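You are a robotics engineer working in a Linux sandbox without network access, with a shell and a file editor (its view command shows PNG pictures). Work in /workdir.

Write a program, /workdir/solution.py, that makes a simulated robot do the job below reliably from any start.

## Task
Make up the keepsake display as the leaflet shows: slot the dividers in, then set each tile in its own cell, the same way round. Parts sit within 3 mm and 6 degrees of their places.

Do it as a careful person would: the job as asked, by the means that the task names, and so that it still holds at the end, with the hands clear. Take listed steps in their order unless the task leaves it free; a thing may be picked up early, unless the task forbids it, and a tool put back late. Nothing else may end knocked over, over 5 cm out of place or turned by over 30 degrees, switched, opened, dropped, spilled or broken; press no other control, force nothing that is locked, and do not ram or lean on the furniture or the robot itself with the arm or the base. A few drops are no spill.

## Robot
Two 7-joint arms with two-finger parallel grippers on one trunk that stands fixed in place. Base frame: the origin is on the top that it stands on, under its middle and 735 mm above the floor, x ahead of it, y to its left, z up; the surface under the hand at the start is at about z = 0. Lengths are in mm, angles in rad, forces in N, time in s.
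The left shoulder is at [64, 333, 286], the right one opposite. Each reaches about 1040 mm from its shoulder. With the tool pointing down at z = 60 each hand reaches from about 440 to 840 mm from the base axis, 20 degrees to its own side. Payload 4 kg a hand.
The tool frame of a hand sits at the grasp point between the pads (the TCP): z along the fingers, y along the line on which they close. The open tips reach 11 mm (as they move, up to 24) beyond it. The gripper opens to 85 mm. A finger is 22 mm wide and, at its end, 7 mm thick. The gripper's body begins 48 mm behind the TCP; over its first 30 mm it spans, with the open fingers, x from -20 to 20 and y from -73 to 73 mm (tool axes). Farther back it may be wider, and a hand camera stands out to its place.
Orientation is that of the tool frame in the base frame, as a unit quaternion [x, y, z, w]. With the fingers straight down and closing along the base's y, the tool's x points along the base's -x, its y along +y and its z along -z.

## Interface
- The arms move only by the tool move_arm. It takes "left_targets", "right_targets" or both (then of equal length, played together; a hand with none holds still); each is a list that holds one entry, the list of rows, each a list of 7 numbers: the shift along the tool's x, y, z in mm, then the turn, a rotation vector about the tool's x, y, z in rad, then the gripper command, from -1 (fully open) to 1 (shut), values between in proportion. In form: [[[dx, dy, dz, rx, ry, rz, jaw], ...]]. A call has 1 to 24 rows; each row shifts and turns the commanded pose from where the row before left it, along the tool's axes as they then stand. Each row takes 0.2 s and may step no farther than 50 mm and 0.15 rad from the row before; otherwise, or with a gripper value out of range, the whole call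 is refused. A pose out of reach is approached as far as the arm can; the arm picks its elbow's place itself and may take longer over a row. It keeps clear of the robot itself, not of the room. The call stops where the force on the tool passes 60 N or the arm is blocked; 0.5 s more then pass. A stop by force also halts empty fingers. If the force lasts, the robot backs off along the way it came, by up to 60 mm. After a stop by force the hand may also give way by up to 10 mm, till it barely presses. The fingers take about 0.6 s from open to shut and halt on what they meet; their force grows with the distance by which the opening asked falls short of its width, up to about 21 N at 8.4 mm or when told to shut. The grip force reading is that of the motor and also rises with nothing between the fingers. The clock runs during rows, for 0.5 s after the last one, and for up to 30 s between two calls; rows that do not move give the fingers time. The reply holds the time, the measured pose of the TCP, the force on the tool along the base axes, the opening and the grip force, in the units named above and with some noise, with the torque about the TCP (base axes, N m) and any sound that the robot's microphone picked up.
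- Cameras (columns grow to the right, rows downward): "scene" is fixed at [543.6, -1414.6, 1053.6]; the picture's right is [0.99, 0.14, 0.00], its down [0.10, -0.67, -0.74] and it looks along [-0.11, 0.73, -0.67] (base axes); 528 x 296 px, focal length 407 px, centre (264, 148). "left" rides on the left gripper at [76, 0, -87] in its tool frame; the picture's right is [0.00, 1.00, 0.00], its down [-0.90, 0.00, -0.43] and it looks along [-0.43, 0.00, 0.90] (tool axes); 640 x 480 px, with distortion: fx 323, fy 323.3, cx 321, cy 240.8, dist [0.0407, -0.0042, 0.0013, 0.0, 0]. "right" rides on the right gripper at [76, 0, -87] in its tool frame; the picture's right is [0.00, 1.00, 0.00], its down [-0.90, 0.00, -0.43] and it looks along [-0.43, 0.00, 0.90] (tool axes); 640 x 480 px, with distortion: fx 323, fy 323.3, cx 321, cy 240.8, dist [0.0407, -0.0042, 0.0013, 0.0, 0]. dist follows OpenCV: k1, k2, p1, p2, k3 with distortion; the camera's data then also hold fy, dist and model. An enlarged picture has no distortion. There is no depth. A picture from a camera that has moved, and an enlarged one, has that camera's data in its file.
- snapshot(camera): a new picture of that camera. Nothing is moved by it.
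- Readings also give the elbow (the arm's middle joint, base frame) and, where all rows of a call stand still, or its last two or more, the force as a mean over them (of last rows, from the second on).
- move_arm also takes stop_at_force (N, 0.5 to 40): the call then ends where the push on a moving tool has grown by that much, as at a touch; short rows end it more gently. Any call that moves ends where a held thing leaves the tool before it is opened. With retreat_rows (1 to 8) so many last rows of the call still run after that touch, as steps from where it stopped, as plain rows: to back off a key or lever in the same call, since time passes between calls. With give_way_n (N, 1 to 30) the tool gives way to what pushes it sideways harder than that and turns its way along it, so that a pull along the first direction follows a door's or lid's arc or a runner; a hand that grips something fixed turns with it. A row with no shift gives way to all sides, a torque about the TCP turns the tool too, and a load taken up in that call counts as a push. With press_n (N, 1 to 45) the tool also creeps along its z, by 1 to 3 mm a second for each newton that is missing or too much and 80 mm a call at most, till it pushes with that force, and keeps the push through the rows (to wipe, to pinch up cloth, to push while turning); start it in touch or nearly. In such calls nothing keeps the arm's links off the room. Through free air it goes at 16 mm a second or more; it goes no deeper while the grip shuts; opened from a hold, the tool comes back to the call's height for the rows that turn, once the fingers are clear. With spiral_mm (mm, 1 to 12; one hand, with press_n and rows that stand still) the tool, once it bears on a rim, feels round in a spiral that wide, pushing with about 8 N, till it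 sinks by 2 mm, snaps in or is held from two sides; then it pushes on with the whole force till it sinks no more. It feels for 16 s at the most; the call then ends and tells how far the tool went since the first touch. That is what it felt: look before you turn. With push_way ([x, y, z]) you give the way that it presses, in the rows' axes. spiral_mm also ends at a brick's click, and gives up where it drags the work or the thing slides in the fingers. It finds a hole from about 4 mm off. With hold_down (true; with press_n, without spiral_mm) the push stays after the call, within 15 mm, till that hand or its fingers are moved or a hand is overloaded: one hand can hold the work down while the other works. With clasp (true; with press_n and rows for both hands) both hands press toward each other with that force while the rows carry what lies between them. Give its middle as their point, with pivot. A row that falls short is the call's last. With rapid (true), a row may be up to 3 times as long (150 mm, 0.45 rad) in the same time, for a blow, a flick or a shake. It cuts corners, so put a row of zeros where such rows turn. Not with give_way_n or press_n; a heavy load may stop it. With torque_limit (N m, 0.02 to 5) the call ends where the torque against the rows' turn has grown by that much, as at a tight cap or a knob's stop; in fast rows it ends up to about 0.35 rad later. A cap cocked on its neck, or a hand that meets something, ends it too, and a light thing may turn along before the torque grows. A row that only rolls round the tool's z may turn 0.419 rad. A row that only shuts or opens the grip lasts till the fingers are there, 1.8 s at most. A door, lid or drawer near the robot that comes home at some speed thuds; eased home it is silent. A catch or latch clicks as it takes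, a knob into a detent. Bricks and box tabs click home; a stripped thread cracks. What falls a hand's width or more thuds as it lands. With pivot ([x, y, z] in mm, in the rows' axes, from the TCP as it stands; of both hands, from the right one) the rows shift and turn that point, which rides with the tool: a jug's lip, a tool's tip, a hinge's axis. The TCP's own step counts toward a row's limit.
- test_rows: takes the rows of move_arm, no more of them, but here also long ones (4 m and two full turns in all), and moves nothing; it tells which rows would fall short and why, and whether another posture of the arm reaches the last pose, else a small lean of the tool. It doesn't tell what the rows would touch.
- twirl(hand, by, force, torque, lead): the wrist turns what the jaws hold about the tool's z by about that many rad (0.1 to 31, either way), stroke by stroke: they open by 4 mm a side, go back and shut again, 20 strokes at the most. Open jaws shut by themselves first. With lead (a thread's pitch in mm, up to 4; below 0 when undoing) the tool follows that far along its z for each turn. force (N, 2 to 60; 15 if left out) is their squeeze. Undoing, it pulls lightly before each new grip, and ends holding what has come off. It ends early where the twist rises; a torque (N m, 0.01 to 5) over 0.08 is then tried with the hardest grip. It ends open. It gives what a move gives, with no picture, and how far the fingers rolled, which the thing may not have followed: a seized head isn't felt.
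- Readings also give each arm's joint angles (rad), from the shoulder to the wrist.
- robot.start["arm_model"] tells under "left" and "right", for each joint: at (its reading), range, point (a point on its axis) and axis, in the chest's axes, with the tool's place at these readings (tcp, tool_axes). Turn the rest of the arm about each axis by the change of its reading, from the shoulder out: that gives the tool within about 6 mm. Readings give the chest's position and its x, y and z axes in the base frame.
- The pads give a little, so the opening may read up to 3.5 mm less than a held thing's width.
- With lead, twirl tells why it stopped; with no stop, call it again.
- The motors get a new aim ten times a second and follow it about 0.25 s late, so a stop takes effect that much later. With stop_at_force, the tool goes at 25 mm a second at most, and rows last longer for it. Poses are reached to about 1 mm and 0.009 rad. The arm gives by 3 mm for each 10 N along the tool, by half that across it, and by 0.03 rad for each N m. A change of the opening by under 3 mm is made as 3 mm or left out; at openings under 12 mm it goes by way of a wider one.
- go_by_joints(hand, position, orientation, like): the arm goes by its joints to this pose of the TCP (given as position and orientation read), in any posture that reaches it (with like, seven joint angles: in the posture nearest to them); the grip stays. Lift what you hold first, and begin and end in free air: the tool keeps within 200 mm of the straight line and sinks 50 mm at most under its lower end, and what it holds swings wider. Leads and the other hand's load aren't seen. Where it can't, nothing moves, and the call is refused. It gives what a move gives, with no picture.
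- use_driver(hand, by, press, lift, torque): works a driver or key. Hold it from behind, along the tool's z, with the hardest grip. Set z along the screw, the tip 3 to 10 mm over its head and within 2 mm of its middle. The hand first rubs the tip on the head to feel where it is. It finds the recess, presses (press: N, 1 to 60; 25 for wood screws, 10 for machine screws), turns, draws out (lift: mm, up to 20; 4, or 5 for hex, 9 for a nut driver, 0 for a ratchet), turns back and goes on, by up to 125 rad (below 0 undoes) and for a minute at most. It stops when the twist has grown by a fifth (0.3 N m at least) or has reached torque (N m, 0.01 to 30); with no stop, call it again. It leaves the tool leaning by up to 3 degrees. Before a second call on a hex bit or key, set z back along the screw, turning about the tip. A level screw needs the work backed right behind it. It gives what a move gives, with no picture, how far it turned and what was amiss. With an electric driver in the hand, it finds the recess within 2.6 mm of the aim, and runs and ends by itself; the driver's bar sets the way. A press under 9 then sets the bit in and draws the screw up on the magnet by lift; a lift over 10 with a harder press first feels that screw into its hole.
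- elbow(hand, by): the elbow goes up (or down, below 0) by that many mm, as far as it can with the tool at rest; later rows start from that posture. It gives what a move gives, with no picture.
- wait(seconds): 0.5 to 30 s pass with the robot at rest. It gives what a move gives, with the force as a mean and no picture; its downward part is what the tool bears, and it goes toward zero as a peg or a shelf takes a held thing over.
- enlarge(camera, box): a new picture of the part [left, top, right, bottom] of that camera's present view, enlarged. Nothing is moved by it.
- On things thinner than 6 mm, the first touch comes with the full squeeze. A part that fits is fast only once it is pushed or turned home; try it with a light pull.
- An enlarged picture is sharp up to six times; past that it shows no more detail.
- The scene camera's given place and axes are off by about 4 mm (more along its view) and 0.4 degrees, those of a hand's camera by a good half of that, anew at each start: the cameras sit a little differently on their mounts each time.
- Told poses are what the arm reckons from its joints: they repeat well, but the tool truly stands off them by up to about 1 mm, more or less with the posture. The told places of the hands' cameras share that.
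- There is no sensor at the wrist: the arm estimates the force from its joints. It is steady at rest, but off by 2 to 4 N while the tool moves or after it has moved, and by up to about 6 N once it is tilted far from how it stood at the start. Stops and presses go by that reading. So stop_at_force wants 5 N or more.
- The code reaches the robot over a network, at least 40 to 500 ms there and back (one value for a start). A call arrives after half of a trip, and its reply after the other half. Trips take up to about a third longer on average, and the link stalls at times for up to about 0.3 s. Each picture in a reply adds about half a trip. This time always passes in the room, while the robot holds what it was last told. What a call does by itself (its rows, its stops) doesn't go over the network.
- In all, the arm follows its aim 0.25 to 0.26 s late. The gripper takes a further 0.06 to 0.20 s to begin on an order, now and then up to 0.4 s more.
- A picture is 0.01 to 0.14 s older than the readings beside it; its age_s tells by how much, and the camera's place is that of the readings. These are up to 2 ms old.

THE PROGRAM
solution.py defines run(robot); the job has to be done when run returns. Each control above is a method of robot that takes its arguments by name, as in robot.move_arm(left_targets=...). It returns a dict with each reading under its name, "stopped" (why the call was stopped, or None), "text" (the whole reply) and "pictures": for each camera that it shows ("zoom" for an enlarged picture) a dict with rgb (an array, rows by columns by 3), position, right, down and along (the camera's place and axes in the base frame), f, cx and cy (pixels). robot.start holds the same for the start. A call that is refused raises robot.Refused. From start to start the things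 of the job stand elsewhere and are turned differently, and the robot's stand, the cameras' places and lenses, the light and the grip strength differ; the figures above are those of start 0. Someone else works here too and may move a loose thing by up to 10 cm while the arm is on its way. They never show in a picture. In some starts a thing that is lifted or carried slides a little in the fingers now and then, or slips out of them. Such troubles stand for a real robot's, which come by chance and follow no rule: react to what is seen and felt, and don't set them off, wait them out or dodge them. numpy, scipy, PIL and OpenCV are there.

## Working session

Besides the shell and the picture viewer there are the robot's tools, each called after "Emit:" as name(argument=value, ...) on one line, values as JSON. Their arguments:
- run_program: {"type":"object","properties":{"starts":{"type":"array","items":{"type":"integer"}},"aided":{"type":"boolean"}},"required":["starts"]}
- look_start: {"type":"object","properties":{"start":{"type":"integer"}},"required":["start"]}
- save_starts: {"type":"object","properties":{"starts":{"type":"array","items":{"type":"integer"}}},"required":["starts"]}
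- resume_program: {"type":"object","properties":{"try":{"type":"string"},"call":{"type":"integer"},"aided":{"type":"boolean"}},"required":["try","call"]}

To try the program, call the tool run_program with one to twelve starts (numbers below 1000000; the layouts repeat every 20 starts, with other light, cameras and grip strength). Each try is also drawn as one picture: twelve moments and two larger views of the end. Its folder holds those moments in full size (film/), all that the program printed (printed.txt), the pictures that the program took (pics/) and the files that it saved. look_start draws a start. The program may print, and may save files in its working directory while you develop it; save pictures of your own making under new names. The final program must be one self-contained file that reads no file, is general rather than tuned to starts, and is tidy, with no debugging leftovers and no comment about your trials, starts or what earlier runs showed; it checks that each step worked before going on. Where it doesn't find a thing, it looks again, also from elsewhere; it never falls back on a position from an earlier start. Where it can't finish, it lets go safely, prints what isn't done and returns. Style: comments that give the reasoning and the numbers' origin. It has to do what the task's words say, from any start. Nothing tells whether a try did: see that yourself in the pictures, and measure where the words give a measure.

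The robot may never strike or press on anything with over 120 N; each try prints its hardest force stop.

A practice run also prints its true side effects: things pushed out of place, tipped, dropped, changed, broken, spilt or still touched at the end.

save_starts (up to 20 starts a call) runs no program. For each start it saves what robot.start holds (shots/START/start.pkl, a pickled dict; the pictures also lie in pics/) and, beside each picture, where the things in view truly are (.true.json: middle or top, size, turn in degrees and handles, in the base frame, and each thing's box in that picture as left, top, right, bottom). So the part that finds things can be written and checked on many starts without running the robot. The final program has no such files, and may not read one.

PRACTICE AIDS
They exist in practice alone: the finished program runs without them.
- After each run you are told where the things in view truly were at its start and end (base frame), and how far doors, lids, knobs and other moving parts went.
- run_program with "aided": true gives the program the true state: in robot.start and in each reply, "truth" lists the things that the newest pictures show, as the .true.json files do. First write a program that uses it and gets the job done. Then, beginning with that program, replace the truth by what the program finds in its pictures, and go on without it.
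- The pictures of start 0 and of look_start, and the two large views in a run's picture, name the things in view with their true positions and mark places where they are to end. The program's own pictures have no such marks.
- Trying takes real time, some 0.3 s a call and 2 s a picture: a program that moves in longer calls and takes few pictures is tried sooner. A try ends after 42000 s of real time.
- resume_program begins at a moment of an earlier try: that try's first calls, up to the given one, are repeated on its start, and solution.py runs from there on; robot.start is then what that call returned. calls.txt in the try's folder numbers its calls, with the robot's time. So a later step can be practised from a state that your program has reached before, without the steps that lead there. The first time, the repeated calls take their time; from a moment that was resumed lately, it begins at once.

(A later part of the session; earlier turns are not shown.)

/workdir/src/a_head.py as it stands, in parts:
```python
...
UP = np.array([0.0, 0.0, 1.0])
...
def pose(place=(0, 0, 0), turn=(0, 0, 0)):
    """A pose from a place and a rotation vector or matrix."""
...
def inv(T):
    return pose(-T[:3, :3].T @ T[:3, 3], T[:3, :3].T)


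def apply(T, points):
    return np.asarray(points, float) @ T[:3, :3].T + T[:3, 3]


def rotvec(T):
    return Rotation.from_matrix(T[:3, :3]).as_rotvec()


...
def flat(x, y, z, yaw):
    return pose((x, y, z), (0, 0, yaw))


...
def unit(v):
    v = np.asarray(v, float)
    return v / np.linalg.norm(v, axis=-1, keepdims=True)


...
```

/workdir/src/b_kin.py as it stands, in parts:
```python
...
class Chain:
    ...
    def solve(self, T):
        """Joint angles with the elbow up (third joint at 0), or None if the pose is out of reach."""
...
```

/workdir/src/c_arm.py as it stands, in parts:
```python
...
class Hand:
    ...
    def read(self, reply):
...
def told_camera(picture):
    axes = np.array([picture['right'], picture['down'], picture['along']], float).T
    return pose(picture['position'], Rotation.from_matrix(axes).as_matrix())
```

Emit:
run_program(starts=[10,2], aided=true)

```text
start 10: the program ran to its end; ended at 191 s after 95 calls; force stops 0; side effects: none; picture: runs/006_start10/film.png
truly, at the start (base frame, mm): long divider middle [110.0, -187.0, 21.0], turned -45.0 degrees; long divider middle [159.0, -138.0, 21.0], turned -45.0 degrees; short divider middle [209.0, -88.0, 21.0], turned -45.0 degrees; short divider middle [258.0, -39.0, 21.0], turned -45.0 degrees; cotton reel tile middle [409.0, -495.0, 28.0], turned -25.0 degrees; wooden house tile middle [789.0, -454.0, 23.0], turned -17.0 degrees; thimble tile middle [648.0, -564.0, 27.0], turned -45.0 degrees; wooden star tile middle [555.0, -353.0, 26.0], turned 128.0 degrees; holiday photo tile middle [574.0, -580.0, 26.0], turned -43.0 degrees; wooden heart tile middle [535.0, -707.0, 22.0], turned -31.0 degrees; paper rose tile middle [723.0, -537.0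, 26.0], turned -38.0 degrees; toy block tile middle [580.0, -495.0, 26.0], turned -45.0 degrees; party cork tile middle [509.0, -424.0, 29.0], turned -45.0 degrees; keepsake display leaflet middle [591.0, -118.0, 133.0], turned -44.0 degrees; keepsake frame middle [385.0, -301.0, 24.0], turned -45.0 degrees; project board middle [385.0, -301.0, 10.0], turned -45.0 degrees
truly, at the end (base frame, mm): long divider middle [110.0, -187.0, 21.0], turned -45.0 degrees; long divider middle [159.0, -138.0, 21.0], turned -45.0 degrees; short divider middle [209.0, -88.0, 21.0], turned -45.0 degrees; short divider middle [258.0, -39.0, 21.0], turned -45.0 degrees; cotton reel tile middle [409.0, -495.0, 28.0], turned -25.0 degrees; wooden house tile middle [789.0, -454.0, 23.0], turned -17.0 degrees; thimble tile middle [648.0, -564.0, 27.0], turned -45.0 degrees; wooden star tile middle [555.0, -353.0, 26.0], turned 128.0 degrees; holiday photo tile middle [574.0, -580.0, 26.0], turned -43.0 degrees; wooden heart tile middle [535.0, -707.0, 22.0], turned -31.0 degrees; paper rose tile middle [723.0, -537.0, 26.0], turned -38.0 degrees; toy block tile middle [580.0, -495.0, 26.0], turned -45.0 degrees; party cork tile middle [509.0, -424.0, 29.0], turned -45.0 degrees; keepsake frame middle [385.0, -301.0, 24.0], turned -45.0 degrees; project board middle [385.0, -301.0, 10.0], turned -45.0 degrees; keepsake display leaflet middle [591.0, -118.0, 133.0], turned -44.0 degrees
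1.99   0.939  0.888  1.658] (np.float64(0.598597746579874), np.float64(0.0036952396227938524))
visit True None [-0.681  0.49  -0.571  2.318  0.59   0.473  0.415] (np.float64(0.7491223614732525), np.float64(0.003695239622794181))
visit True None [-0.147  0.555  0.414  2.04  -0.372  0.616 -2.417] (np.float64(1.0198039027185546), np.float64(0.002141276173794575))
visit True None [-0.721  0.578 -0.384  2.012  0.36   0.62   0.014] (np.float64(1.3490737563231887), np.float64(0.00429497659864622))
visit True None [-1.101  0.735 -0.812  1.943  0.747  0.792  1.347] (np.float64(0.18178164971571234), np.float64(0.002226590709297711))
skip [ 648. -564.   75.]
visit True None [-0.689  1.056 -0.574  1.016  0.531  1.203  1.307] (np.float64(1.2412039809166355), np.float64(0.004308690222613742))
visit True None [-0.515  0.763 -0.595  1.717  0.55   0.834  0.681] (np.float64(0.5997607421627565), np.float64(0.00353612081096805))
visit True None [-0.583  0.944 -0.953  1.625  0.862  1.045  1.946] (np.float64(1.0488088481701408), np.float64(0.004088162486009634))
skip [ 574. -580.   75.]
visit True None [-0.838  0.941 -0.595  1.306  0.546  1.052  1.34 ] (np.float64(0.6623909840839095), np.float64(0.0052511534653748165))
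skip [ 723. -537.   75.]
visit True None [-0.468  1.199 -0.374  0.595  0.354  1.384  1.518] (np.float64(0.306350641416623), np.float64(0.0062836075833957285))
skip [ 580. -495.   75.]
visit True None [-0.047  0.82   0.312  1.426 -0.283  0.939 -1.573] (np.float64(1.1810484538421402), np.float64(0.0020027767937518598))
visit True None [-0.663  0.846 -0.475  1.454  0.44   0.942  1.204] (np.float64(1.2415609258526854), np.float64(0.004308690222613742))
skip [ 509. -424.   75.]
visit True None [ 0.096  0.679  0.314  1.742 -0.286  0.768 -1.649] (np.float64(0.5913430053470388), np.float64(0.002310902231342089))
visit True None [-0.644  0.698 -0.499  1.799  0.463  0.764  1.038] (np.float64(0.4100177809965764), np.float64(0.0032504752067855575))
visit True None [ 1.166  0.681 -0.307  1.689  0.269  0.813  0.761] (np.float64(0.8062257748298479), np.float64(0.0028703570660220615))
visit True None [ 1.691  0.691  0.52   1.716 -0.435  0.853 -1.766] (np.float64(1.1445523142259653), np.float64(0.002059324378375329))
visit True None [ 1.012  0.621 -0.318  1.817  0.276  0.744  0.881] (np.float64(0.6480740698407886), np.float64(0.004673602782559215))
visit True None [ 1.587  0.635  0.541  1.84  -0.449  0.791 -1.593] (np.float64(0.8999999999999995), np.float64(0.00402929265301025))

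start 2: the program ran to its end; ended at 216 s after 111 calls; force stops 0; side effects: none; picture: runs/006_start2/film.png
truly, at the start (base frame, mm): long divider middle [110.0, -187.0, 21.0], turned -45.0 degrees; long divider middle [159.0, -138.0, 21.0], turned -45.0 degrees; short divider middle [209.0, -88.0, 21.0], turned -45.0 degrees; short divider middle [258.0, -39.0, 21.0], turned -45.0 degrees; cotton reel tile middle [291.0, -528.0, 19.0], turned 169.0 degrees; wooden house tile middle [643.0, -431.0, 26.0], turned -45.0 degrees; thimble tile middle [728.0, -520.0, 27.0], turned -143.0 degrees; wooden star tile middle [573.0, -361.0, 26.0], turned -45.0 degrees; holiday photo tile middle [529.0, -668.0, 26.0], turned 16.0 degrees; wooden heart tile middle [611.0, -627.0, 26.0], turned -50.0 degrees; paper rose tile middle [742.0, -417.0, 24.0], turned 83.0 degrees; toy block tile middle [549.0, -477.0, 26.0], turned 164.0 degrees; party cork tile middle [497.0, -398.0, 29.0], turned -39.0 degrees; keepsake display leaflet middle [597.0, -119.0, 133.0], turned -45.0 degrees; keepsake frame middle [385.0, -301.0, 24.0], turned -45.0 degrees; project board middle [385.0, -301.0, 10.0], turned -45.0 degrees
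truly, at the end (base frame, mm): long divider middle [110.0, -187.0, 21.0], turned -45.0 degrees; long divider middle [159.0, -138.0, 21.0], turned -45.0 degrees; short divider middle [209.0, -88.0, 21.0], turned -45.0 degrees; short divider middle [258.0, -39.0, 21.0], turned -45.0 degrees; cotton reel tile middle [291.0, -528.0, 19.0], turned 169.0 degrees; wooden house tile middle [643.0, -431.0, 26.0], turned -45.0 degrees; thimble tile middle [728.0, -520.0, 27.0], turned -143.0 degrees; wooden star tile middle [573.0, -361.0, 26.0], turned -45.0 degrees; holiday photo tile middle [529.0, -668.0, 26.0], turned 16.0 degrees; wooden heart tile middle [611.0, -627.0, 26.0], turned -50.0 degrees; paper rose tile middle [742.0, -417.0, 24.0], turned 83.0 degrees; toy block tile middle [549.0, -477.0, 26.0], turned 164.0 degrees; party cork tile middle [497.0, -398.0, 29.0], turned -39.0 degrees; keepsake frame middle [385.0, -301.0, 24.0], turned -45.0 degrees; project board middle [385.0, -301.0, 10.0], turned -45.0 degrees; keepsake display leaflet middle [597.0, -119.0, 133.0], turned -45.0 degrees
896))
skip [ 770. -547.   75.]
visit True None [-0.426  1.063 -0.45   0.939  0.419  1.215 -0.531] (np.float64(2.0530173650765176), np.float64(0.004444502742771557))
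visit True None [-0.628  1.061 -1.121  1.555  1.014  1.19   2.005] (np.float64(0.7000000000000313), np.float64(0.004636944109033959))
visit True None [-0.312  0.787 -0.415  1.562  0.377  0.874 -0.67 ] (np.float64(0.9899494936611362), np.float64(0.005448418993212629))
visit True None [-0.627  0.885 -0.822  1.618  0.75   0.981  0.688] (np.float64(0.5375879380104166), np.float64(0.004364565613999015))
visit True None [-0.789  0.799 -0.335  1.501  0.311  0.894 -0.588] (np.float64(1.4241590566948723), np.float64(0.0026647892360629334))
visit True None [-0.956  0.974 -0.686  1.292  0.632  1.093  0.831] (np.float64(0.9486832980504749), np.float64(0.002000119038662616))
visit True None [-1.014  1.162 -0.984  1.058  0.913  1.319  2.365] (np.float64(0.8131979424730548), np.float64(0.005656893813123189))
skip [ 611. -627.   75.]
visit True None [-0.682  1.012 -0.445  1.058  0.414  1.152 -0.265] (np.float64(0.8246211251235405), np.float64(0.002023823452757602))
visit True None [-0.88   1.093 -0.77   1.054  0.71   1.236  1.232] (np.float64(0.30084828247710765), np.float64(0.0020002046698501925))
visit True None [-0.625  0.817 -0.564  1.573  0.515  0.904 -0.054] (np.float64(1.4352700094407358), np.float64(0.005498713018158318))
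visit True None [-0.864  0.986 -0.929  1.489  0.843  1.1    1.398] (np.float64(0.644485621422131), np.float64(0.0048757243637755614))
skip [ 497. -398.   75.]
visit True None [-0.478  0.686 -0.489  1.822  0.454  0.747 -0.586] (np.float64(1.8466185312619139), np.float64(0.0019730977627814934))
visit True None [-0.824  0.819 -0.888  1.838  0.812  0.899  0.777] (np.float64(0.8051169123692831), np.float64(0.006886721094561985))
visit True None [-0.902  0.442 -0.572  1.559  0.248  1.213 -0.503] (np.float64(0.3000000000000303), np.float64(0.005341725817137502))
visit True None [ 1.157  0.682 -0.318  1.689  0.274  0.815  0.761] (np.float64(0.31622776601683344), np.float64(0.0013552235745420576))
visit True None [ 1.698  0.691  0.534  1.719 -0.447  0.853 -1.754] (np.float64(0.754983443527081), np.float64(0.002059324378375331))
visit True None [ 1.012  0.625 -0.321  1.812  0.279  0.754  0.873] (np.float64(0.2449489742783039), np.float64(0.0061181396169429575))
visit True None [ 1.583  0.637  0.536  1.833 -0.44   0.798 -1.606] (np.float64(0.46904157598234963), np.float64(0.004498145850200325))
```

```bash
cd /workdir; cat > src/d_vis.py <<'EOF'


# ---------------------------------------------------------------- pictures and shapes

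class View:
    """A picture and the pose of the camera that took it."""

    def __init__(self, picture, mount=np.eye(4)):
        self.image = picture['rgb'].astype(np.float32)
        self.told = told_camera(picture)
        self.pose = self.told @ mount
        self.focal = np.array([picture['f'], picture.get('fy', picture['f'])])
        self.centre = np.array([picture['cx'], picture['cy']])
        self.lens = np.array(picture.get('dist', np.zeros(5)), float)
        self.blockers = []          # solids, in the base frame, that hide what lies behind them

    @property
    def eye(self):
        return self.pose[:3, 3]

    def project(self, points):
        local = (points - self.eye) @ self.pose[:3, :3]
        xy = np.clip(local[..., :2] / np.maximum(local[..., 2:], 1e-3), -2, 2)
        if self.lens.any():
            k1, k2, p1, p2, k3 = self.lens
            x, y = xy[..., 0], xy[..., 1]
            r2 = x * x + y * y
            grow = 1 + r2 * (k1 + r2 * (k2 + r2 * k3))
            xy = np.stack([x * grow + 2 * p1 * x * y + p2 * (r2 + 2 * x * x),
                           y * grow + 2 * p2 * x * y + p1 * (r2 + 2 * y * y)], -1)
        return xy * self.focal + self.centre

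    def shows(self, points, border=3):
        pixels = self.project(points)
        seen = ((pixels > border) & (pixels < np.array(self.image.shape[1::-1]) - 1 - border)).all(-1)
        for solid in self.blockers:
            seen &= ~solid.hides(points, self.eye)
        return seen

    def colours(self, points):
        """The picture's colour at each point of a (rows, columns, 3) array of points."""
        pixels = self.project(points).astype(np.float32)
        return cv2.remap(self.image, pixels, None, cv2.INTER_LINEAR, borderMode=cv2.BORDER_REPLICATE)

    def pixel_size(self, point):
        """Width in mm of a pixel at this point."""
        return abs((point - self.eye) @ self.pose[:3, 2]) / self.focal[0]


class Solid:
    """A convex body: the points x with normals @ x <= offsets."""

    def __init__(self, normals, offsets):
        self.normals, self.offsets = np.array(normals, float), np.array(offsets, float)

    @classmethod
    def prism(cls, outline, bottom, top):
        ways = np.arange(16) * np.pi / 8
        sides = np.c_[np.cos(ways), np.sin(ways), 0 * ways]
        return cls([*sides, UP, -UP], [*(np.asarray(outline) @ sides[:, :2].T).max(0), top, -bottom])

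    @classmethod
    def box(cls, low, high):
        return cls([*np.eye(3), *-np.eye(3)], [*high, *-np.array(low, float)])

    def placed(self, T, grow=0.0):
        normals = self.normals @ T[:3, :3].T
        return Solid(normals, self.offsets + normals @ T[:3, 3] + grow)

    def holds(self, points):
        return (points @ self.normals.T <= self.offsets).all(-1)

    def hides(self, points, eye):
        """Whether the line from each point to the eye passes through the body."""
        room = self.offsets - points @ self.normals.T
        rate = (eye - points) @ self.normals.T
        reached = room / np.where(np.abs(rate) < 1e-9, 1e-9, rate)
        enters = np.where(rate < 0, reached, 0).max(-1)
        leaves = np.where(rate >= 0, reached, 1).min(-1)
        return np.maximum(enters, 0) < np.minimum(leaves, 1)


class Shape:
    """What a camera can see of a thing: points along its edges and painted lines, and its bodies."""

    def __init__(self, spacing):
        self.spacing = spacing
        self.points, self.ways, self.faces = np.zeros((0, 3)), np.zeros((0, 3)), np.zeros((0, 2, 3))
        self.painted, self.tags = np.zeros(0, bool), np.zeros(0, int)
        self.bodies = []        # (solid, tags of the edges that it can hide)

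    def edge(self, a, b, face, other_face, tag, painted=False, count=None):
        a, b = np.array(a, float), np.array(b, float)
        count = count or max(1, round(np.linalg.norm(b - a) / self.spacing))
        part = (np.arange(count)[:, None] + 0.5) / count
        self.points = np.vstack([self.points, a + part * (b - a)])
        self.ways = np.vstack([self.ways, np.tile(unit(b - a), (count, 1))])
        self.faces = np.vstack([self.faces, np.tile([face, other_face], (count, 1, 1))])
        self.painted = np.r_[self.painted, [painted] * count]
        self.tags = np.r_[self.tags, [tag] * count]

    def loop(self, outline, z, tag, face=UP, painted=False):
        """The edges of a level outline that runs anticlockwise. With face None, they are a wall's foot."""
        corners = np.c_[outline, np.full(len(outline), z)]
        for a, b in zip(corners, np.roll(corners, -1, 0)):
            side = unit(np.cross(b - a, UP))
            self.edge(a, b, side if face is None else face, side if face is None else face, tag, painted)

    def visible(self, T, view):
        eye = apply(inv(T), view.eye)
        seen = (np.einsum('nkj,nj->nk', self.faces, unit(eye - self.points)).max(1) > 0.12)
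        for solid, tags in self.bodies:
            seen &= ~(np.isin(self.tags, tags) & solid.hides(self.points, eye))
        return seen & view.shows(apply(T, self.points))


def rectangle(width, depth):
    return np.array([(-1, -1), (1, -1), (1, 1), (-1, 1)]) * (width / 2, depth / 2)


def circle(radius, corners=24):
    angles = np.arange(corners) * 2 * np.pi / corners
    return radius / np.cos(np.pi / corners) * np.c_[np.cos(angles), np.sin(angles)]


# ---------------------------------------------------------------- fitting a shape to pictures

class Marks:
    """For each visible point of a shape: how far across its edge the picture shows likely edges (mm)."""

    KEPT = 4

    def __init__(self, shape, T, view, reach):
        self.index = np.flatnonzero(shape.visible(T, view))
        points = apply(T, shape.points[self.index])
        ways = shape.ways[self.index] @ T[:3, :3].T
        self.across = unit(np.cross(ways, points - view.eye))
        self.by_thing = np.c_[self.across, np.cross(points - T[:3, 3], self.across)]
        self.by_camera = -np.c_[self.across, np.cross(points - view.eye, self.across)]
        self.offsets = self.strengths = np.zeros((len(points), self.KEPT))
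        if not len(points):
            return
        pixel = view.pixel_size(points.mean(0))
        pitch = max(0.7 * pixel, reach / 40)
        steps = pitch * np.arange(-int(reach / pitch) - 6, int(reach / pitch) + 7)
        lines = points[:, None] + steps[:, None] * self.across[:, None]
        along = np.linspace(-0.4, 0.4, 5) * shape.spacing
        profile = sum(view.colours(lines + s * ways[:, None]) for s in along) / len(along)
        # Contrast is judged against the brightness nearby, so that dim pictures and shade count alike.
        level = np.sqrt(cv2.blur(profile.mean(2), (9, 1)) + 10)
        smooth = cv2.GaussianBlur(profile, (7, 1), 1.2)
        response = np.linalg.norm(np.roll(smooth, -1, 1) - np.roll(smooth, 1, 1), axis=2)
        painted = shape.painted[self.index]
        if painted.any():
            width = max(2, round(0.7 / pitch))
            pale = smooth[painted].min(2)
            response[painted] = 1.5 * (pale - (np.roll(pale, width, 1) + np.roll(pale, -width, 1)) / 2)
        response /= level
        before, after = np.roll(response, 1, 1), np.roll(response, -1, 1)
        peaks = np.where((response > before) & (response >= after) & (np.abs(steps) <= reach), response, 0)
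        best = np.argsort(-peaks, 1)[:, :self.KEPT]
        take = lambda values: np.take_along_axis(values, best, 1)
        bend = np.minimum(take(before + after - 2 * response), -1e-6)
        self.offsets = steps[best] + pitch * np.clip(0.5 * take(before - after) / bend, -0.5, 0.5)
        height = np.maximum(take(peaks), 0)
        self.strengths = height ** 2 / (height ** 2 + np.maximum(0.5, 0.25 * height[:, :1]) ** 2)

    def match(self, moved, width):
        """For each point, shifted across by `moved`: the miss to its best mark and that mark's weight."""
        miss = self.offsets - moved[:, None]
        weight = self.strengths * np.exp(-0.5 * (miss / width) ** 2)
        best = weight.argmax(1)[:, None]
        return np.take_along_axis(miss, best, 1)[:, 0], np.take_along_axis(weight, best, 1)[:, 0]


def nudged(T, change):
    """T shifted by change[:3] and turned about its own origin by change[3:], both in the base's axes."""
    return pose(T[:3, 3] + change[:3], cv2.Rodrigues(np.asarray(change[3:], float))[0] @ T[:3, :3])


def polish(shape, T, views, spread, widths=(0.8, 0.5, 0.3)):
    """Least-squares fit to the nearest edges. `spread` says how far each of the six freedoms may go.

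    Returns the pose and the share of the visible edges that the pictures bear out.
    """
    total, support = np.zeros(6), 0.0
    for width in widths:
        marks = [Marks(shape, T, view, 3 * width + 0.5) for view in views]
        change = np.zeros(6)
        for _ in range(4):
            A = np.diag(1.0 / np.square(spread))
            b = -A @ (total + change)
            weights = []
            for m, view in zip(marks, views):
                own = max(width, 0.6 * view.pixel_size(T[:3, 3]))
                miss, weight = m.match(m.by_thing @ change, own)
                weights.append(weight)
                A += (m.by_thing.T * weight) @ m.by_thing / own ** 2
                b += (m.by_thing.T * weight) @ miss / own ** 2
            change += np.linalg.solve(A, b)
        T, total = nudged(T, change), total + change
        weights = np.concatenate(weights)
        support = weights.sum() / (len(weights) + 5)
    return T, support
EOF
cat > dev.py <<'EOF'
import pickle, glob, json, sys, time
for f in sorted(glob.glob('/workdir/src/[a-y]_*.py')): exec(compile(open(f).read(), f, 'exec'))
np.set_printoptions(precision=3, suppress=True, linewidth=170)
def overlay(view, items, scale=1):
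    im = np.clip(view.image, 0, 255).astype(np.uint8)[:, :, ::-1].copy()
    if scale != 1: im = cv2.resize(im, None, fx=scale, fy=scale, interpolation=cv2.INTER_CUBIC)
    for shape, T in items:
        vis = shape.visible(T, view)
        for p, pa in zip((view.project(apply(T, shape.points[vis])) + .5) * scale - .5, shape.painted[vis]):
            cv2.circle(im, tuple(int(x) for x in np.round(p * 16)), 14, (255, 0, 255) if pa else (0, 255, 0), -1, cv2.LINE_AA, 4)
    return im
def sheet(ims, cols, out='/workdir/v/a.png', sc=1.):
    ims = [cv2.resize(i, None, fx=sc, fy=sc, interpolation=cv2.INTER_AREA) for i in ims]
    h = max(i.shape[0] for i in ims); w = max(i.shape[1] for i in ims); rows = (len(ims) + cols - 1) // cols
    M = np.zeros((rows * h, cols * w, 3), np.uint8)
    for k, i in enumerate(ims): M[k // cols * h:k // cols * h + i.shape[0], k % cols * w:k % cols * w + i.shape[1]] = i
    cv2.imwrite(out, M)
def rectify(view, T, hx, hy, z, res):
    yy, xx = np.mgrid[hy:-hy - 1e-6:-res, -hx:hx + 1e-6:res]
    return np.clip(view.colours(apply(T, np.stack([xx, yy, xx * 0 + z], -1))), 0, 255).astype(np.uint8)[:, :, ::-1].copy()
def bundle(make, par, T, views, mount, free_mount, widths=(2, 1.2, .8, .5, .3, .25), spread=(5, 5, 5, .1, .1, .1), view_sd=(.3, .0005), fixed=()):
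    """fit shape parameters, pose, mount, per-view offsets"""
    names = [k for k in par if k not in fixed]; nv = len(views); par = dict(par)
    off = np.zeros((nv, 6)); tot = np.zeros(6)
    for w in widths:
        for v, o in zip(views, off): v.pose = nudged(v.told @ mount, o)
        sh = make(par); ms = [Marks(sh, T, v, 3 * w + .5) for v in views]
        dP = []
        for k in names:
            s2 = make({**par, k: par[k] + 1e-4}); assert len(s2.points) == len(sh.points), k
            dP.append((s2.points - sh.points) / 1e-4 @ T[:3, :3].T)
        Js = []
        for i, (m, v) in enumerate(zip(ms, views)):
            Rc = v.pose[:3, :3]; J = np.zeros((len(m.index), 12 + 6 * nv + len(names)))
            J[:, :6] = m.by_thing; J[:, 6:9] = m.by_camera[:, :3] @ Rc; J[:, 9:12] = m.by_camera[:, 3:] @ Rc
            J[:, 12 + 6 * i:18 + 6 * i] = m.by_camera
            for j, d in enumerate(dP): J[:, 12 + 6 * nv + j] = (d[m.index] * m.across).sum(1)
            Js.append(J)
        sd = np.r_[spread, np.array([3, 3, 3, .006, .006, .006]) * (1 if free_mount else 1e-5), np.tile(np.repeat(view_sd, 3), nv), np.full(len(names), 2.)]
        x0 = np.r_[tot, np.zeros(6), off.ravel(), np.zeros(len(names))]; x = np.zeros(len(sd))
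        for _ in range(6):
            A = np.diag(1 / sd ** 2); b = -A @ (x0 + x); res = []
            for m, J in zip(ms, Js):
                miss, wt = m.match(J @ x, w); res.append((miss, wt))
                A += (J.T * wt) @ J / w ** 2; b += (J.T * wt) @ miss / w ** 2
            x += np.linalg.solve(A, b)
        T = nudged(T, x[:6]); tot += x[:6]; mount = mount @ pose(x[6:9], x[9:12]); off += x[12:12 + 6 * nv].reshape(nv, 6)
        for j, k in enumerate(names): par[k] += x[12 + 6 * nv + j]
    for v, o in zip(views, off): v.pose = nudged(v.told @ mount, o)
    rms = [(round(float(np.sqrt((wt * mi ** 2).sum() / (wt.sum() + 1e-9))), 3), round(float(wt.mean()), 2) if len(wt) else 0) for mi, wt in res]
    return {k: round(float(v), 2) for k, v in par.items()}, T, mount, off, rms
EOF
cat > m1.py <<'EOF'
exec(open('dev.py').read())
def make(p):
    s = Shape(4)
    X, Y = np.eye(3)[:2]
    def seg(a, b, f, g, tag, n): s.edge(a, b, f, g, tag, count=n)
    for sg in (-1, 1):
        for (a, b) in ((-70, -34), (-24, 24), (34, 70)):
            seg((sg * p['ox'], a, 0), (sg * p['ox'], b, 0), UP, UP, 0, 10)
            seg((sg * p['ix'], a, 0), (sg * p['ix'], b, 0), UP, UP, 1, 10)
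            seg((sg * p['ix'], a, -p['d']), (sg * p['ix'], b, -p['d']), -sg * X, -sg * X, 2, 10)
        for (a, b) in ((-85, -44), (-34, -22), (22, 34), (44, 85)):
            seg((a, sg * p['oy'], 0), (b, sg * p['oy'], 0), UP, UP, 0, 8)
            seg((a, sg * p['iy'], 0), (b, sg * p['iy'], 0), UP, UP, 1, 8)
            seg((a, sg * p['iy'], -p['d']), (b, sg * p['iy'], -p['d']), -sg * Y, -sg * Y, 2, 8)
    for sg in (-1,1):
        s.bodies.append((Solid.box((-110, 77.5, -30), (110, 87, 0)).placed(flat(0,0,0,np.pi*(sg>0))), [2]))
        s.bodies.append((Solid.box((92.5, -90, -30), (102, 90, 0)).placed(flat(0,0,0,np.pi*(sg>0))), [2]))
    return s
out = {}
for st in (10, 2):
    S, truth = pickle.load(open(f'runs/006_start{st}/data.pkl', 'rb'))
    vs = [View(d['pic']) for d in S if d['tag'] in ('frame',)]
    for v, d in zip(vs, S):
        v.blockers = [Solid.box((-14, 40, -60), (14, 75, 14)).placed(d['tool']), Solid.box((-14, -75, -60), (14, -40, 14)).placed(d['tool'])]
    par, T, mount, off, rms = bundle(make, dict(ox=102, oy=87, ix=92, iy=77, d=24), flat(385, -301, 38, -np.pi / 4), vs, np.eye(4), True, widths=(3,2,1.2,.8,.5,.3,.25), spread=(5,5,5,.001,.001,.1))
    print(par, T[:3, 3], np.degrees(rotvec(T)), mount[:3, 3], np.degrees(rotvec(mount)), off, rms, sep='\n')
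    out[st] = (mount, T)
    if st == 10:
        ims = [overlay(v, [(make(par), T)]) for v in vs[:2]]
        sl = [View(d['pic'], mount) for d in S if d['tag'] == 'slot']
        sheet(ims + [np.clip(v.image[:,:,::-1]*1.6,0,255).astype(np.uint8) for v in sl], 3, sc=.75)
pickle.dump(out, open('mounts.pkl', 'wb'))
EOF
python3 m1.py; head -16 runs/006_start2/printed.txt | tail -13 | cut -c1-150
```

```text
{'ox': 101.93, 'oy': 86.98, 'ix': 92.74, 'iy': 77.75, 'd': 23.71}
[ 384.786 -300.578   38.133]
[  0.004   0.088 -44.844]
[-0.173 -0.981  1.509]
[-0.074  0.006  0.01 ]
[[-0.073 -0.179 -0.131 -0.     0.     0.   ]
 [-0.059  0.091 -0.103  0.    -0.     0.   ]
 [-0.029  0.041  0.177 -0.    -0.    -0.   ]
 [ 0.163  0.047  0.057 -0.    -0.     0.   ]]
[(0.029, 0.93), (0.04, 0.93), (0.03, 0.93), (0.031, 0.93)]
{'ox': 101.91, 'oy': 86.94, 'ix': 92.71, 'iy': 77.72, 'd': 23.81}
[ 385.808 -300.185   38.163]
[  0.059  -0.062 -44.953]
[ 3.119 -1.691  0.567]
[ 0.083  0.067 -0.024]
[[ 0.009 -0.05  -0.11  -0.     0.    -0.   ]
 [-0.117  0.027  0.012  0.     0.    -0.   ]
 [ 0.094  0.079  0.027 -0.    -0.     0.   ]
 [ 0.011 -0.059  0.07  -0.     0.     0.   ]]
[(0.031, 0.93), (0.037, 0.93), (0.028, 0.94), (0.043, 0.93)]
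 [ 0.00000000e+00  0.00000000e+00  0.00000000e+00  1.00000000e+00]] [[ 0.00e+00 -9.02e-01 -4.32e-01  7.48e+01]
 [ 1.00e+00  0.00e+00  1.00e-03 -9.00e-01]
 [-1.00e-03 -4.32e-01  9.02e-01 -8.72e+01]
 [ 0.00e+00  0.00e+00  0.00e+00  1.00e+00]] [[  0.     -0.902  -0.432  75.2  ]
 [  1.      0.     -0.      0.1  ]
 [  0.     -0.432   0.902 -88.   ]
 [  0.      0.      0.      1.   ]]
True [ 0.627 -0.199  0.028  1.892  0.003  1.445  0.794]
True [-0.276  0.293  0.033  1.7   -0.009  1.15  -0.476]
visit True None [-0.469  0.288 -0.597  2.173  0.237  0.744  0.508] (np.float64(0.7058829384401648), np.float64(0.005341725817137688))
visit True None [-0.7    0.503 -0.983  2.046  0.545  0.874  1.765] (np.float64(0.8356259466896458), np.float64(0.004498145850200282))
visit True None [-0.691  0.876 -0.997  1.869  0.918  0.942  1.614] (np.float64(0.7277486307236413), np.float64(0.004673602782559301))
visit True None [-0.838  0.826 -1.004  1.988  0.93   0.881  1.67 ] (np.float64(0.38039113870251284), np.float64(0.0020593243783752356))
```

View /workdir/v/a.png

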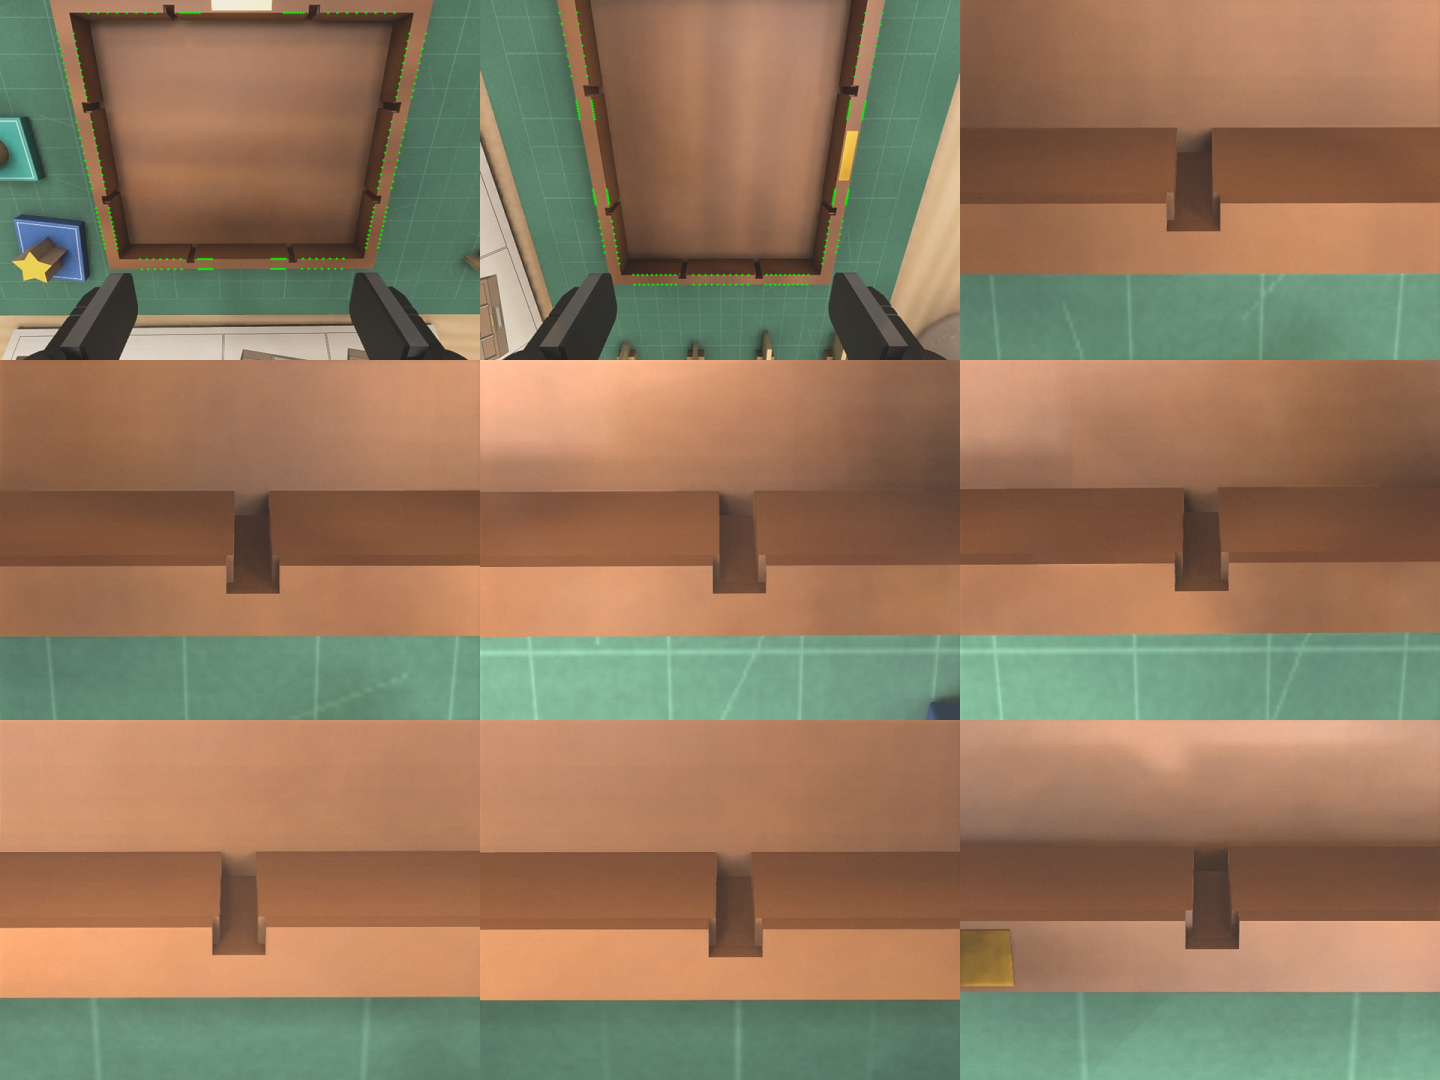

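```bash
cd /workdir; cat > m2.py <<'EOF'
exec(open('dev.py').read())
M = pickle.load(open('mounts.pkl', 'rb'))
mount, F = M[10]
S, truth = pickle.load(open(f'runs/006_start10/data.pkl', 'rb'))
def grid(im, hx, hy, res, step=1, cx=0, cy=0):
    im = np.clip(im * (130 / im.mean()), 0, 255).astype(np.uint8)
    for x in np.arange(-int(hx), hx + .01, step):
        px = int(round((x + hx) / res)); big = round(x) % (5 * step) == 0
        cv2.line(im, (px, 0), (px, 14 if big else 6), (0, 255, 255), 1)
        if big: cv2.putText(im, '%g' % (x + cx), (px - 8, 26), 0, .4, (0, 255, 255))
    for y in np.arange(-int(hy), hy + .01, step):
        py = int(round((hy - y) / res)); big = round(y) % (5 * step) == 0
        cv2.line(im, (0, py), (14 if big else 6, py), (0, 255, 255), 1)
        if big: cv2.putText(im, '%g' % (y + cy), (16, py + 4), 0, .4, (0, 255, 255))
    return im
def edges(view, T, a, b, n=400):
    """positions of gradient peaks along a line a->b in frame T"""
    a, b = np.array(a, float), np.array(b, float); t = np.linspace(0, 1, n)[:, None]; P = a + t * (b - a)
    c = view.colours(apply(T, P)[None])[0]; c = cv2.GaussianBlur(c[None], (0, 0), sigmaX=3, sigmaY=.01)[0]
    g = np.linalg.norm(np.gradient(c, axis=0), axis=1); k = np.argmax(np.abs(b - a))
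    return [round(float(P[i, k]), 2) for i in range(5, n - 5) if g[i] == g[i - 5:i + 6].max() and g[i] > .25 * g.max()]
if __name__ == '__main__':
  sl = [View(d['pic'], mount) for d in S if d['tag'] == 'slot']
  for v, (u, w) in zip(sl, ((-95, 29), (-95, -29), (95, 29), (95, -29), (38, 80), (-38, 80), (38, -80))):
    if abs(u) > 90:
        s = np.sign(u); print(u, w, 'top width', edges(v, F, (s * 95, w - 7, 0), (s * 95, w + 7, 0)), 'depth', edges(v, F, (s * 94, w, 0), (s * 105, w, 0)), 'low width', edges(v, F, (s * 92, w - 7, -20), (s * 92, w + 7, -20)), 'floor', edges(v, F, (s * 86, w, -24), (s * 100, w, -24)), edges(v, F, (s * 86, w+8, -24), (s * 100, w+8, -24)))
    else:
        s = np.sign(w); print(u, w, 'top width', edges(v, F, (u - 7, s * 80, 0), (u + 7, s * 80, 0)), 'depth', edges(v, F, (u, s * 79, 0), (u, s * 90, 0)), 'low width', edges(v, F, (u - 7, s * 77, -20), (u + 7, s * 77, -20)))
  # dividers (left camera)
  def make(p):
    s = Shape(4); X, Y = np.eye(3)[:2]
    for y0, L, z0 in ((0, p['L'], 0), (p['gap'], p['S'], p['z'])):
        for sg in (-1, 1):
            for (a, b) in ((-78, -45), (-32, 32), (45, 78)):
                s.edge((a, y0 + sg * p['t'], z0), (b, y0 + sg * p['t'], z0), UP, UP, 0, count=10)
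            s.edge((-30, y0 + sg * p['t'], z0 - p['h']), (30, y0 + sg * p['t'], z0 - p['h']), sg * Y, sg * Y, 0, count=10) if y0 == 0 else None
            s.edge((sg * L, y0 - 1.2, z0), (sg * L, y0 + 1.2, z0), UP, UP, 0, count=3)
    s.spacing = 1
    return s
  vs = [View(d['pic']) for d in S if d['tag'] == 'div']
  for v, d in zip(vs, [d for d in S if d['tag'] == 'div']):
    v.blockers = [Solid.box((-14, 40, -60), (14, 75, 14)).placed(d['tool']), Solid.box((-14, -75, -60), (14, -40, 14)).placed(d['tool'])]
  par, T, ml, off, rms = bundle(make, dict(L=96, S=81, gap=70, z=0, t=2, h=24), flat(159, -138, 33, -np.pi / 4), vs, np.eye(4), True, widths=(3,2,1.2,.8,.5,.3,.25), spread=(5,5,5,.001,.001,.1))
  print(par, T[:3, 3], np.degrees(rotvec(T)), ml[:3, 3], np.degrees(rotvec(ml)), rms, sep='\n')
  ims = []
  nv = [View(d['pic'], ml) for d in S if d['tag'] == 'notch']
  for v, y0 in zip(nv, (0, 0, 70, 70)):
    s = np.sign(apply(inv(T), v.eye)[1] - y0)
    ims.append(grid(rectify(v, T @ pose((35, y0 + 2 * s, -10), (np.pi / 2, 0, 0)), 15, 15, 0, .075), 15, 15, .075, 1, 35, -10))
  v = [x for x, d in zip(vs, S)][0]
  for v, y0, x0 in ((vs[0], 0, 85), (vs[3], 70, 70)):
    s = np.sign(apply(inv(T), v.eye)[1] - y0)
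    ims.append(grid(rectify(v, T @ pose((x0, y0 + 2 * s, -10), (np.pi / 2, 0, 0)), 15, 15, 0, .075), 15, 15, .075, 1, x0, -10))
  sheet(ims, 3)
EOF
python3 m2.py
```

```text
-95 29 top width [27.3, 32.56, 33.4] depth [-96.56, -102.05] low width [28.11, 28.49, 32.6] floor [-87.96, -93.05, -93.75, -94.81] [-93.05]
-95 -29 top width [-32.88, -26.84] depth [-96.45, -101.97] low width [-32.07, -31.61, -27.61] floor [-93.51, -94.11, -94.67, -95.37, -96.49, -98.21] [-92.98]
95 29 top width [26.88, 33.02] depth [97.01, 102.57] low width [27.68, 28.21, 32.11] floor [89.93, 92.42, 93.96, 94.74, 95.19, 95.58, 95.93, 96.46, 97.02] [93.51]
95 -29 top width [-32.88, -26.81] depth [96.81, 102.3] low width [-32.07, -31.44, -27.65] floor [87.61, 89.4, 93.33, 93.86, 94.21, 96.81] [93.3]
38 80 top width [35.88, 42.02] depth [81.87, 87.41] low width [36.75, 40.61, 41.21]
-38 80 top width [-42.02, -35.88] depth [82.03, 87.55] low width [-41.14, -36.72]
38 -80 top width [35.91, 41.98] depth [-81.54, -87.05] low width [36.75, 41.07]
{'L': 96.17, 'S': 81.2, 'gap': 70.05, 'z': -0.16, 't': 2.18, 'h': 23.74}
[ 158.261 -137.782   33.006]
[  0.024   0.1   -45.178]
[ 0.674 -0.804  1.217]
[-0.214  0.032  0.318]
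[(0.049, 0.91), (0.056, 0.92), (0.05, 0.92), (0.035, 0.93), (0.055, 0.9), (0.064, 0.88)]
```

View /workdir/v/a.png

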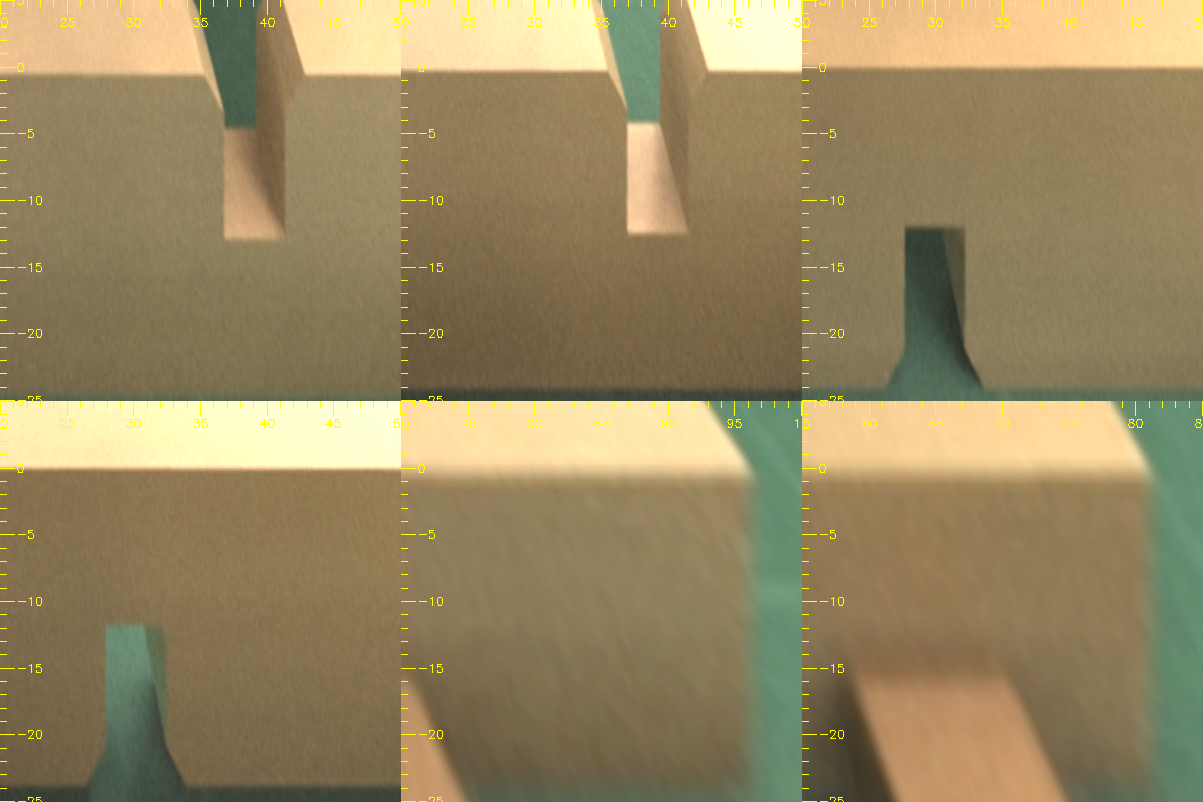

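```bash
cd /workdir; python3 - <<'EOF'
import re
s=open('src/d_vis.py').read()
s=s.replace("""        self.image = picture['rgb'].astype(np.float32)
""","""        self.image = picture['rgb'].astype(np.float32)
        self.light = 255 * (self.image / 255) ** np.float32(GAMMA)
""")
s=s.replace("""    def colours(self, points):
        \"\"\"The picture's colour at each point of a (rows, columns, 3) array of points.\"\"\"
        pixels = self.project(points).astype(np.float32)
        return cv2.remap(self.image, pixels,""","""    def colours(self, points, linear=False):
        \"\"\"The picture's colour at each point of a (rows, columns, 3) array of points.\"\"\"
        pixels = self.project(points).astype(np.float32)
        return cv2.remap(self.light if linear else self.image, pixels,""")
s=s.replace("view.colours(lines + s * ways[:, None])","view.colours(lines + s * ways[:, None], True)")
s=s.replace("class View:","GAMMA = 2.2\n\n\nclass View:")
open('src/d_vis.py','w').write(s)
EOF
python3 m1.py | grep ox; python3 m2.py | tail -6
cat > m3.py <<'EOF'
exec(open('m2.py').read().split("if __name__")[0])
ims=[]; fits={}
for st in (10, 2):
  mount, F = M[st]
  S, truth = pickle.load(open(f'runs/006_start{st}/data.pkl', 'rb'))
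  for t in truth:
    vs = [View(d['pic'], mount) for d in S if d['tag'] == t['name']]
    if len(vs) < 2: continue
    H = t['size'][2]
    def make(p):
        s = Shape(3)
        def lp(hx, hy, z, f, tag, pa=False):
            c = np.c_[rectangle(2 * hx, 2 * hy), np.full(4, z)]
            for a, b in zip(c, np.roll(c, -1, 0)):
                sd = unit(np.cross(b - a, UP)); s.edge(a + .06 * (b - a), b - .06 * (b - a), sd if f is None else f, sd if f is None else f, tag, pa, 14)
        lp(p['hx'], p['hy'], 0, UP, 0); lp(p['hx'], p['hy'], -p['th'], None, 1)
        if 'heart' not in t['name']: lp(p['lx'], p['ly'], 0, UP, 2, True)
        s.bodies.append((Solid.prism(rectangle(54, 38) if 'photo' in t['name'] else circle(15.5), 0, H - 7), [0, 1, 2]))
        return s
    hx, hy = t['size'][0] / 2, t['size'][1] / 2
    T0 = flat(t['centre'][0], t['centre'][1], t['foot_top_z'][0] + 8, np.radians(t['yaw']))
    par, T, _, off, rms = bundle(make, dict(hx=hx, hy=hy, th=8, lx=hx - 2.3, ly=hy - 2.3), T0, vs, mount, False, widths=(1.2, .8, .5, .3, .25), spread=(2,2,2,.002,.002,.05))
    print(st, t['name'][:12].ljust(12), par, (T[:3, 3] - T0[:3, 3]).round(1), np.degrees(rotvec(T @ inv(T0))).round(1), [r[1] for r in rms])
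    fits[st, t['name']] = (T, off)
    if t['name'] not in [i[0] for i in ims] and len(vs) >= 3 or 'rose' in t['name']:
        ims.append((t['name'], grid(rectify(vs[1], T, 28, 22, H - 8, .14), 28, 22, .14)))
pickle.dump(fits, open('fits.pkl', 'wb'))
sheet([i[1] for i in ims], 3)
EOF
python3 m3.py
```

```text
{'ox': 101.88, 'oy': 86.9, 'ix': 92.79, 'iy': 77.78, 'd': 23.8}
{'ox': 101.85, 'oy': 86.86, 'ix': 92.75, 'iy': 77.75, 'd': 23.91}
{'L': 96.15, 'S': 81.18, 'gap': 70.06, 'z': -0.16, 't': 2.11, 'h': 23.73}
[ 158.261 -137.806   32.988]
[  0.027   0.095 -45.172]
[ 0.675 -0.784  1.181]
[-0.211  0.032  0.31 ]
[(0.044, 0.91), (0.041, 0.93), (0.038, 0.92), (0.031, 0.93), (0.042, 0.91), (0.055, 0.87)]
10 cotton reel  {'hx': 25.01, 'hy': 22.06, 'th': 9.28, 'lx': 22.34, 'ly': 19.86} [-0.7  0.1  2.4] [ 0.  0. -0.] [0.88, 0.92, 0.88, 0.93]
10 thimble tile {'hx': 24.94, 'hy': 20.98, 'th': 10.5, 'lx': 22.51, 'ly': 19.32} [-0.1  0.6  1.5] [-0.  -0.   0.1] [0.86, 0.76, 0.78]
10 wooden star  {'hx': 24.9, 'hy': 26.97, 'th': 10.12, 'lx': 22.38, 'ly': 24.37} [-0.4  0.2  2.3] [-0.   0.  -0.2] [0.89, 0.83, 0.83, 0.92]
10 holiday phot {'hx': 35.98, 'hy': 27.04, 'th': 9.26, 'lx': 32.35, 'ly': 24.33} [-0.2  0.3  2.2] [0.  0.  0.7] [0.93, 0.91, 0.92]
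10 paper rose t {'hx': 25.01, 'hy': 22.09, 'th': 9.56, 'lx': 22.43, 'ly': 19.92} [-0.9 -0.3  1.8] [0. 0. 0.] [0.92, 0.89, 0.89]
10 toy block ti {'hx': 36.01, 'hy': 21.13, 'th': 10.56, 'lx': 32.61, 'ly': 19.26} [-0.6  0.3  1.3] [-0.   0.   0.2] [0.85, 0.79, 0.77]
10 party cork t {'hx': 24.73, 'hy': 21.64, 'th': 10.56, 'lx': 22.34, 'ly': 19.91} [-0.4 -0.3  2.7] [-0.   0.   0.2] [0.91, 0.83, 0.84]
2 cotton reel  {'hx': 24.96, 'hy': 22.01, 'th': 9.72, 'lx': 22.38, 'ly': 19.89} [ 0.4 -0.   2. ] [-0.  -0.   0.3] [0.89, 0.86, 0.9, 0.9]
2 wooden house {'hx': 35.87, 'hy': 20.27, 'th': 10.66, 'lx': 32.46, 'ly': 19.96} [0.7 0.1 1.9] [-0.  -0.1  0. ] [0.85, 0.94, 0.89, 0.86]
2 thimble tile {'hx': 24.77, 'hy': 21.89, 'th': 10.48, 'lx': 22.32, 'ly': 19.82} [0.6 0.  2.6] [ 0.  -0.1  0.3] [0.81, 0.91, 0.9]
2 wooden star  {'hx': 24.85, 'hy': 26.98, 'th': 10.27, 'lx': 22.4, 'ly': 24.39} [0.1 0.7 2.2] [-0.  -0.   0.1] [0.81, 0.91, 0.9, 0.82]
2 holiday phot {'hx': 36.01, 'hy': 27.05, 'th': 0.17, 'lx': 35.47, 'ly': 26.53} [0.1 0.6 1.7] [ 0.  -0.  -0.4] [0.92, 0.92, 0.84, 0.9]
2 wooden heart {'hx': 25.04, 'hy': 27.03, 'th': 8.96, 'lx': 22.7, 'ly': 24.7} [0.4 0.7 2. ] [ 0.  -0.   0.3] [0.94, 0.94, 0.94]
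2 toy block ti {'hx': 35.97, 'hy': 21.23, 'th': 10.68, 'lx': 32.57, 'ly': 19.15} [ 0.9 -0.   1.4] [-0.  -0.1 -0.3] [0.8, 0.79, 0.83, 0.84]
2 party cork t {'hx': 24.73, 'hy': 21.64, 'th': 10.71, 'lx': 22.35, 'ly': 19.92} [ 0.5 -0.   2.5] [-0.  -0.   0.1] [0.91, 0.85, 0.84]
```

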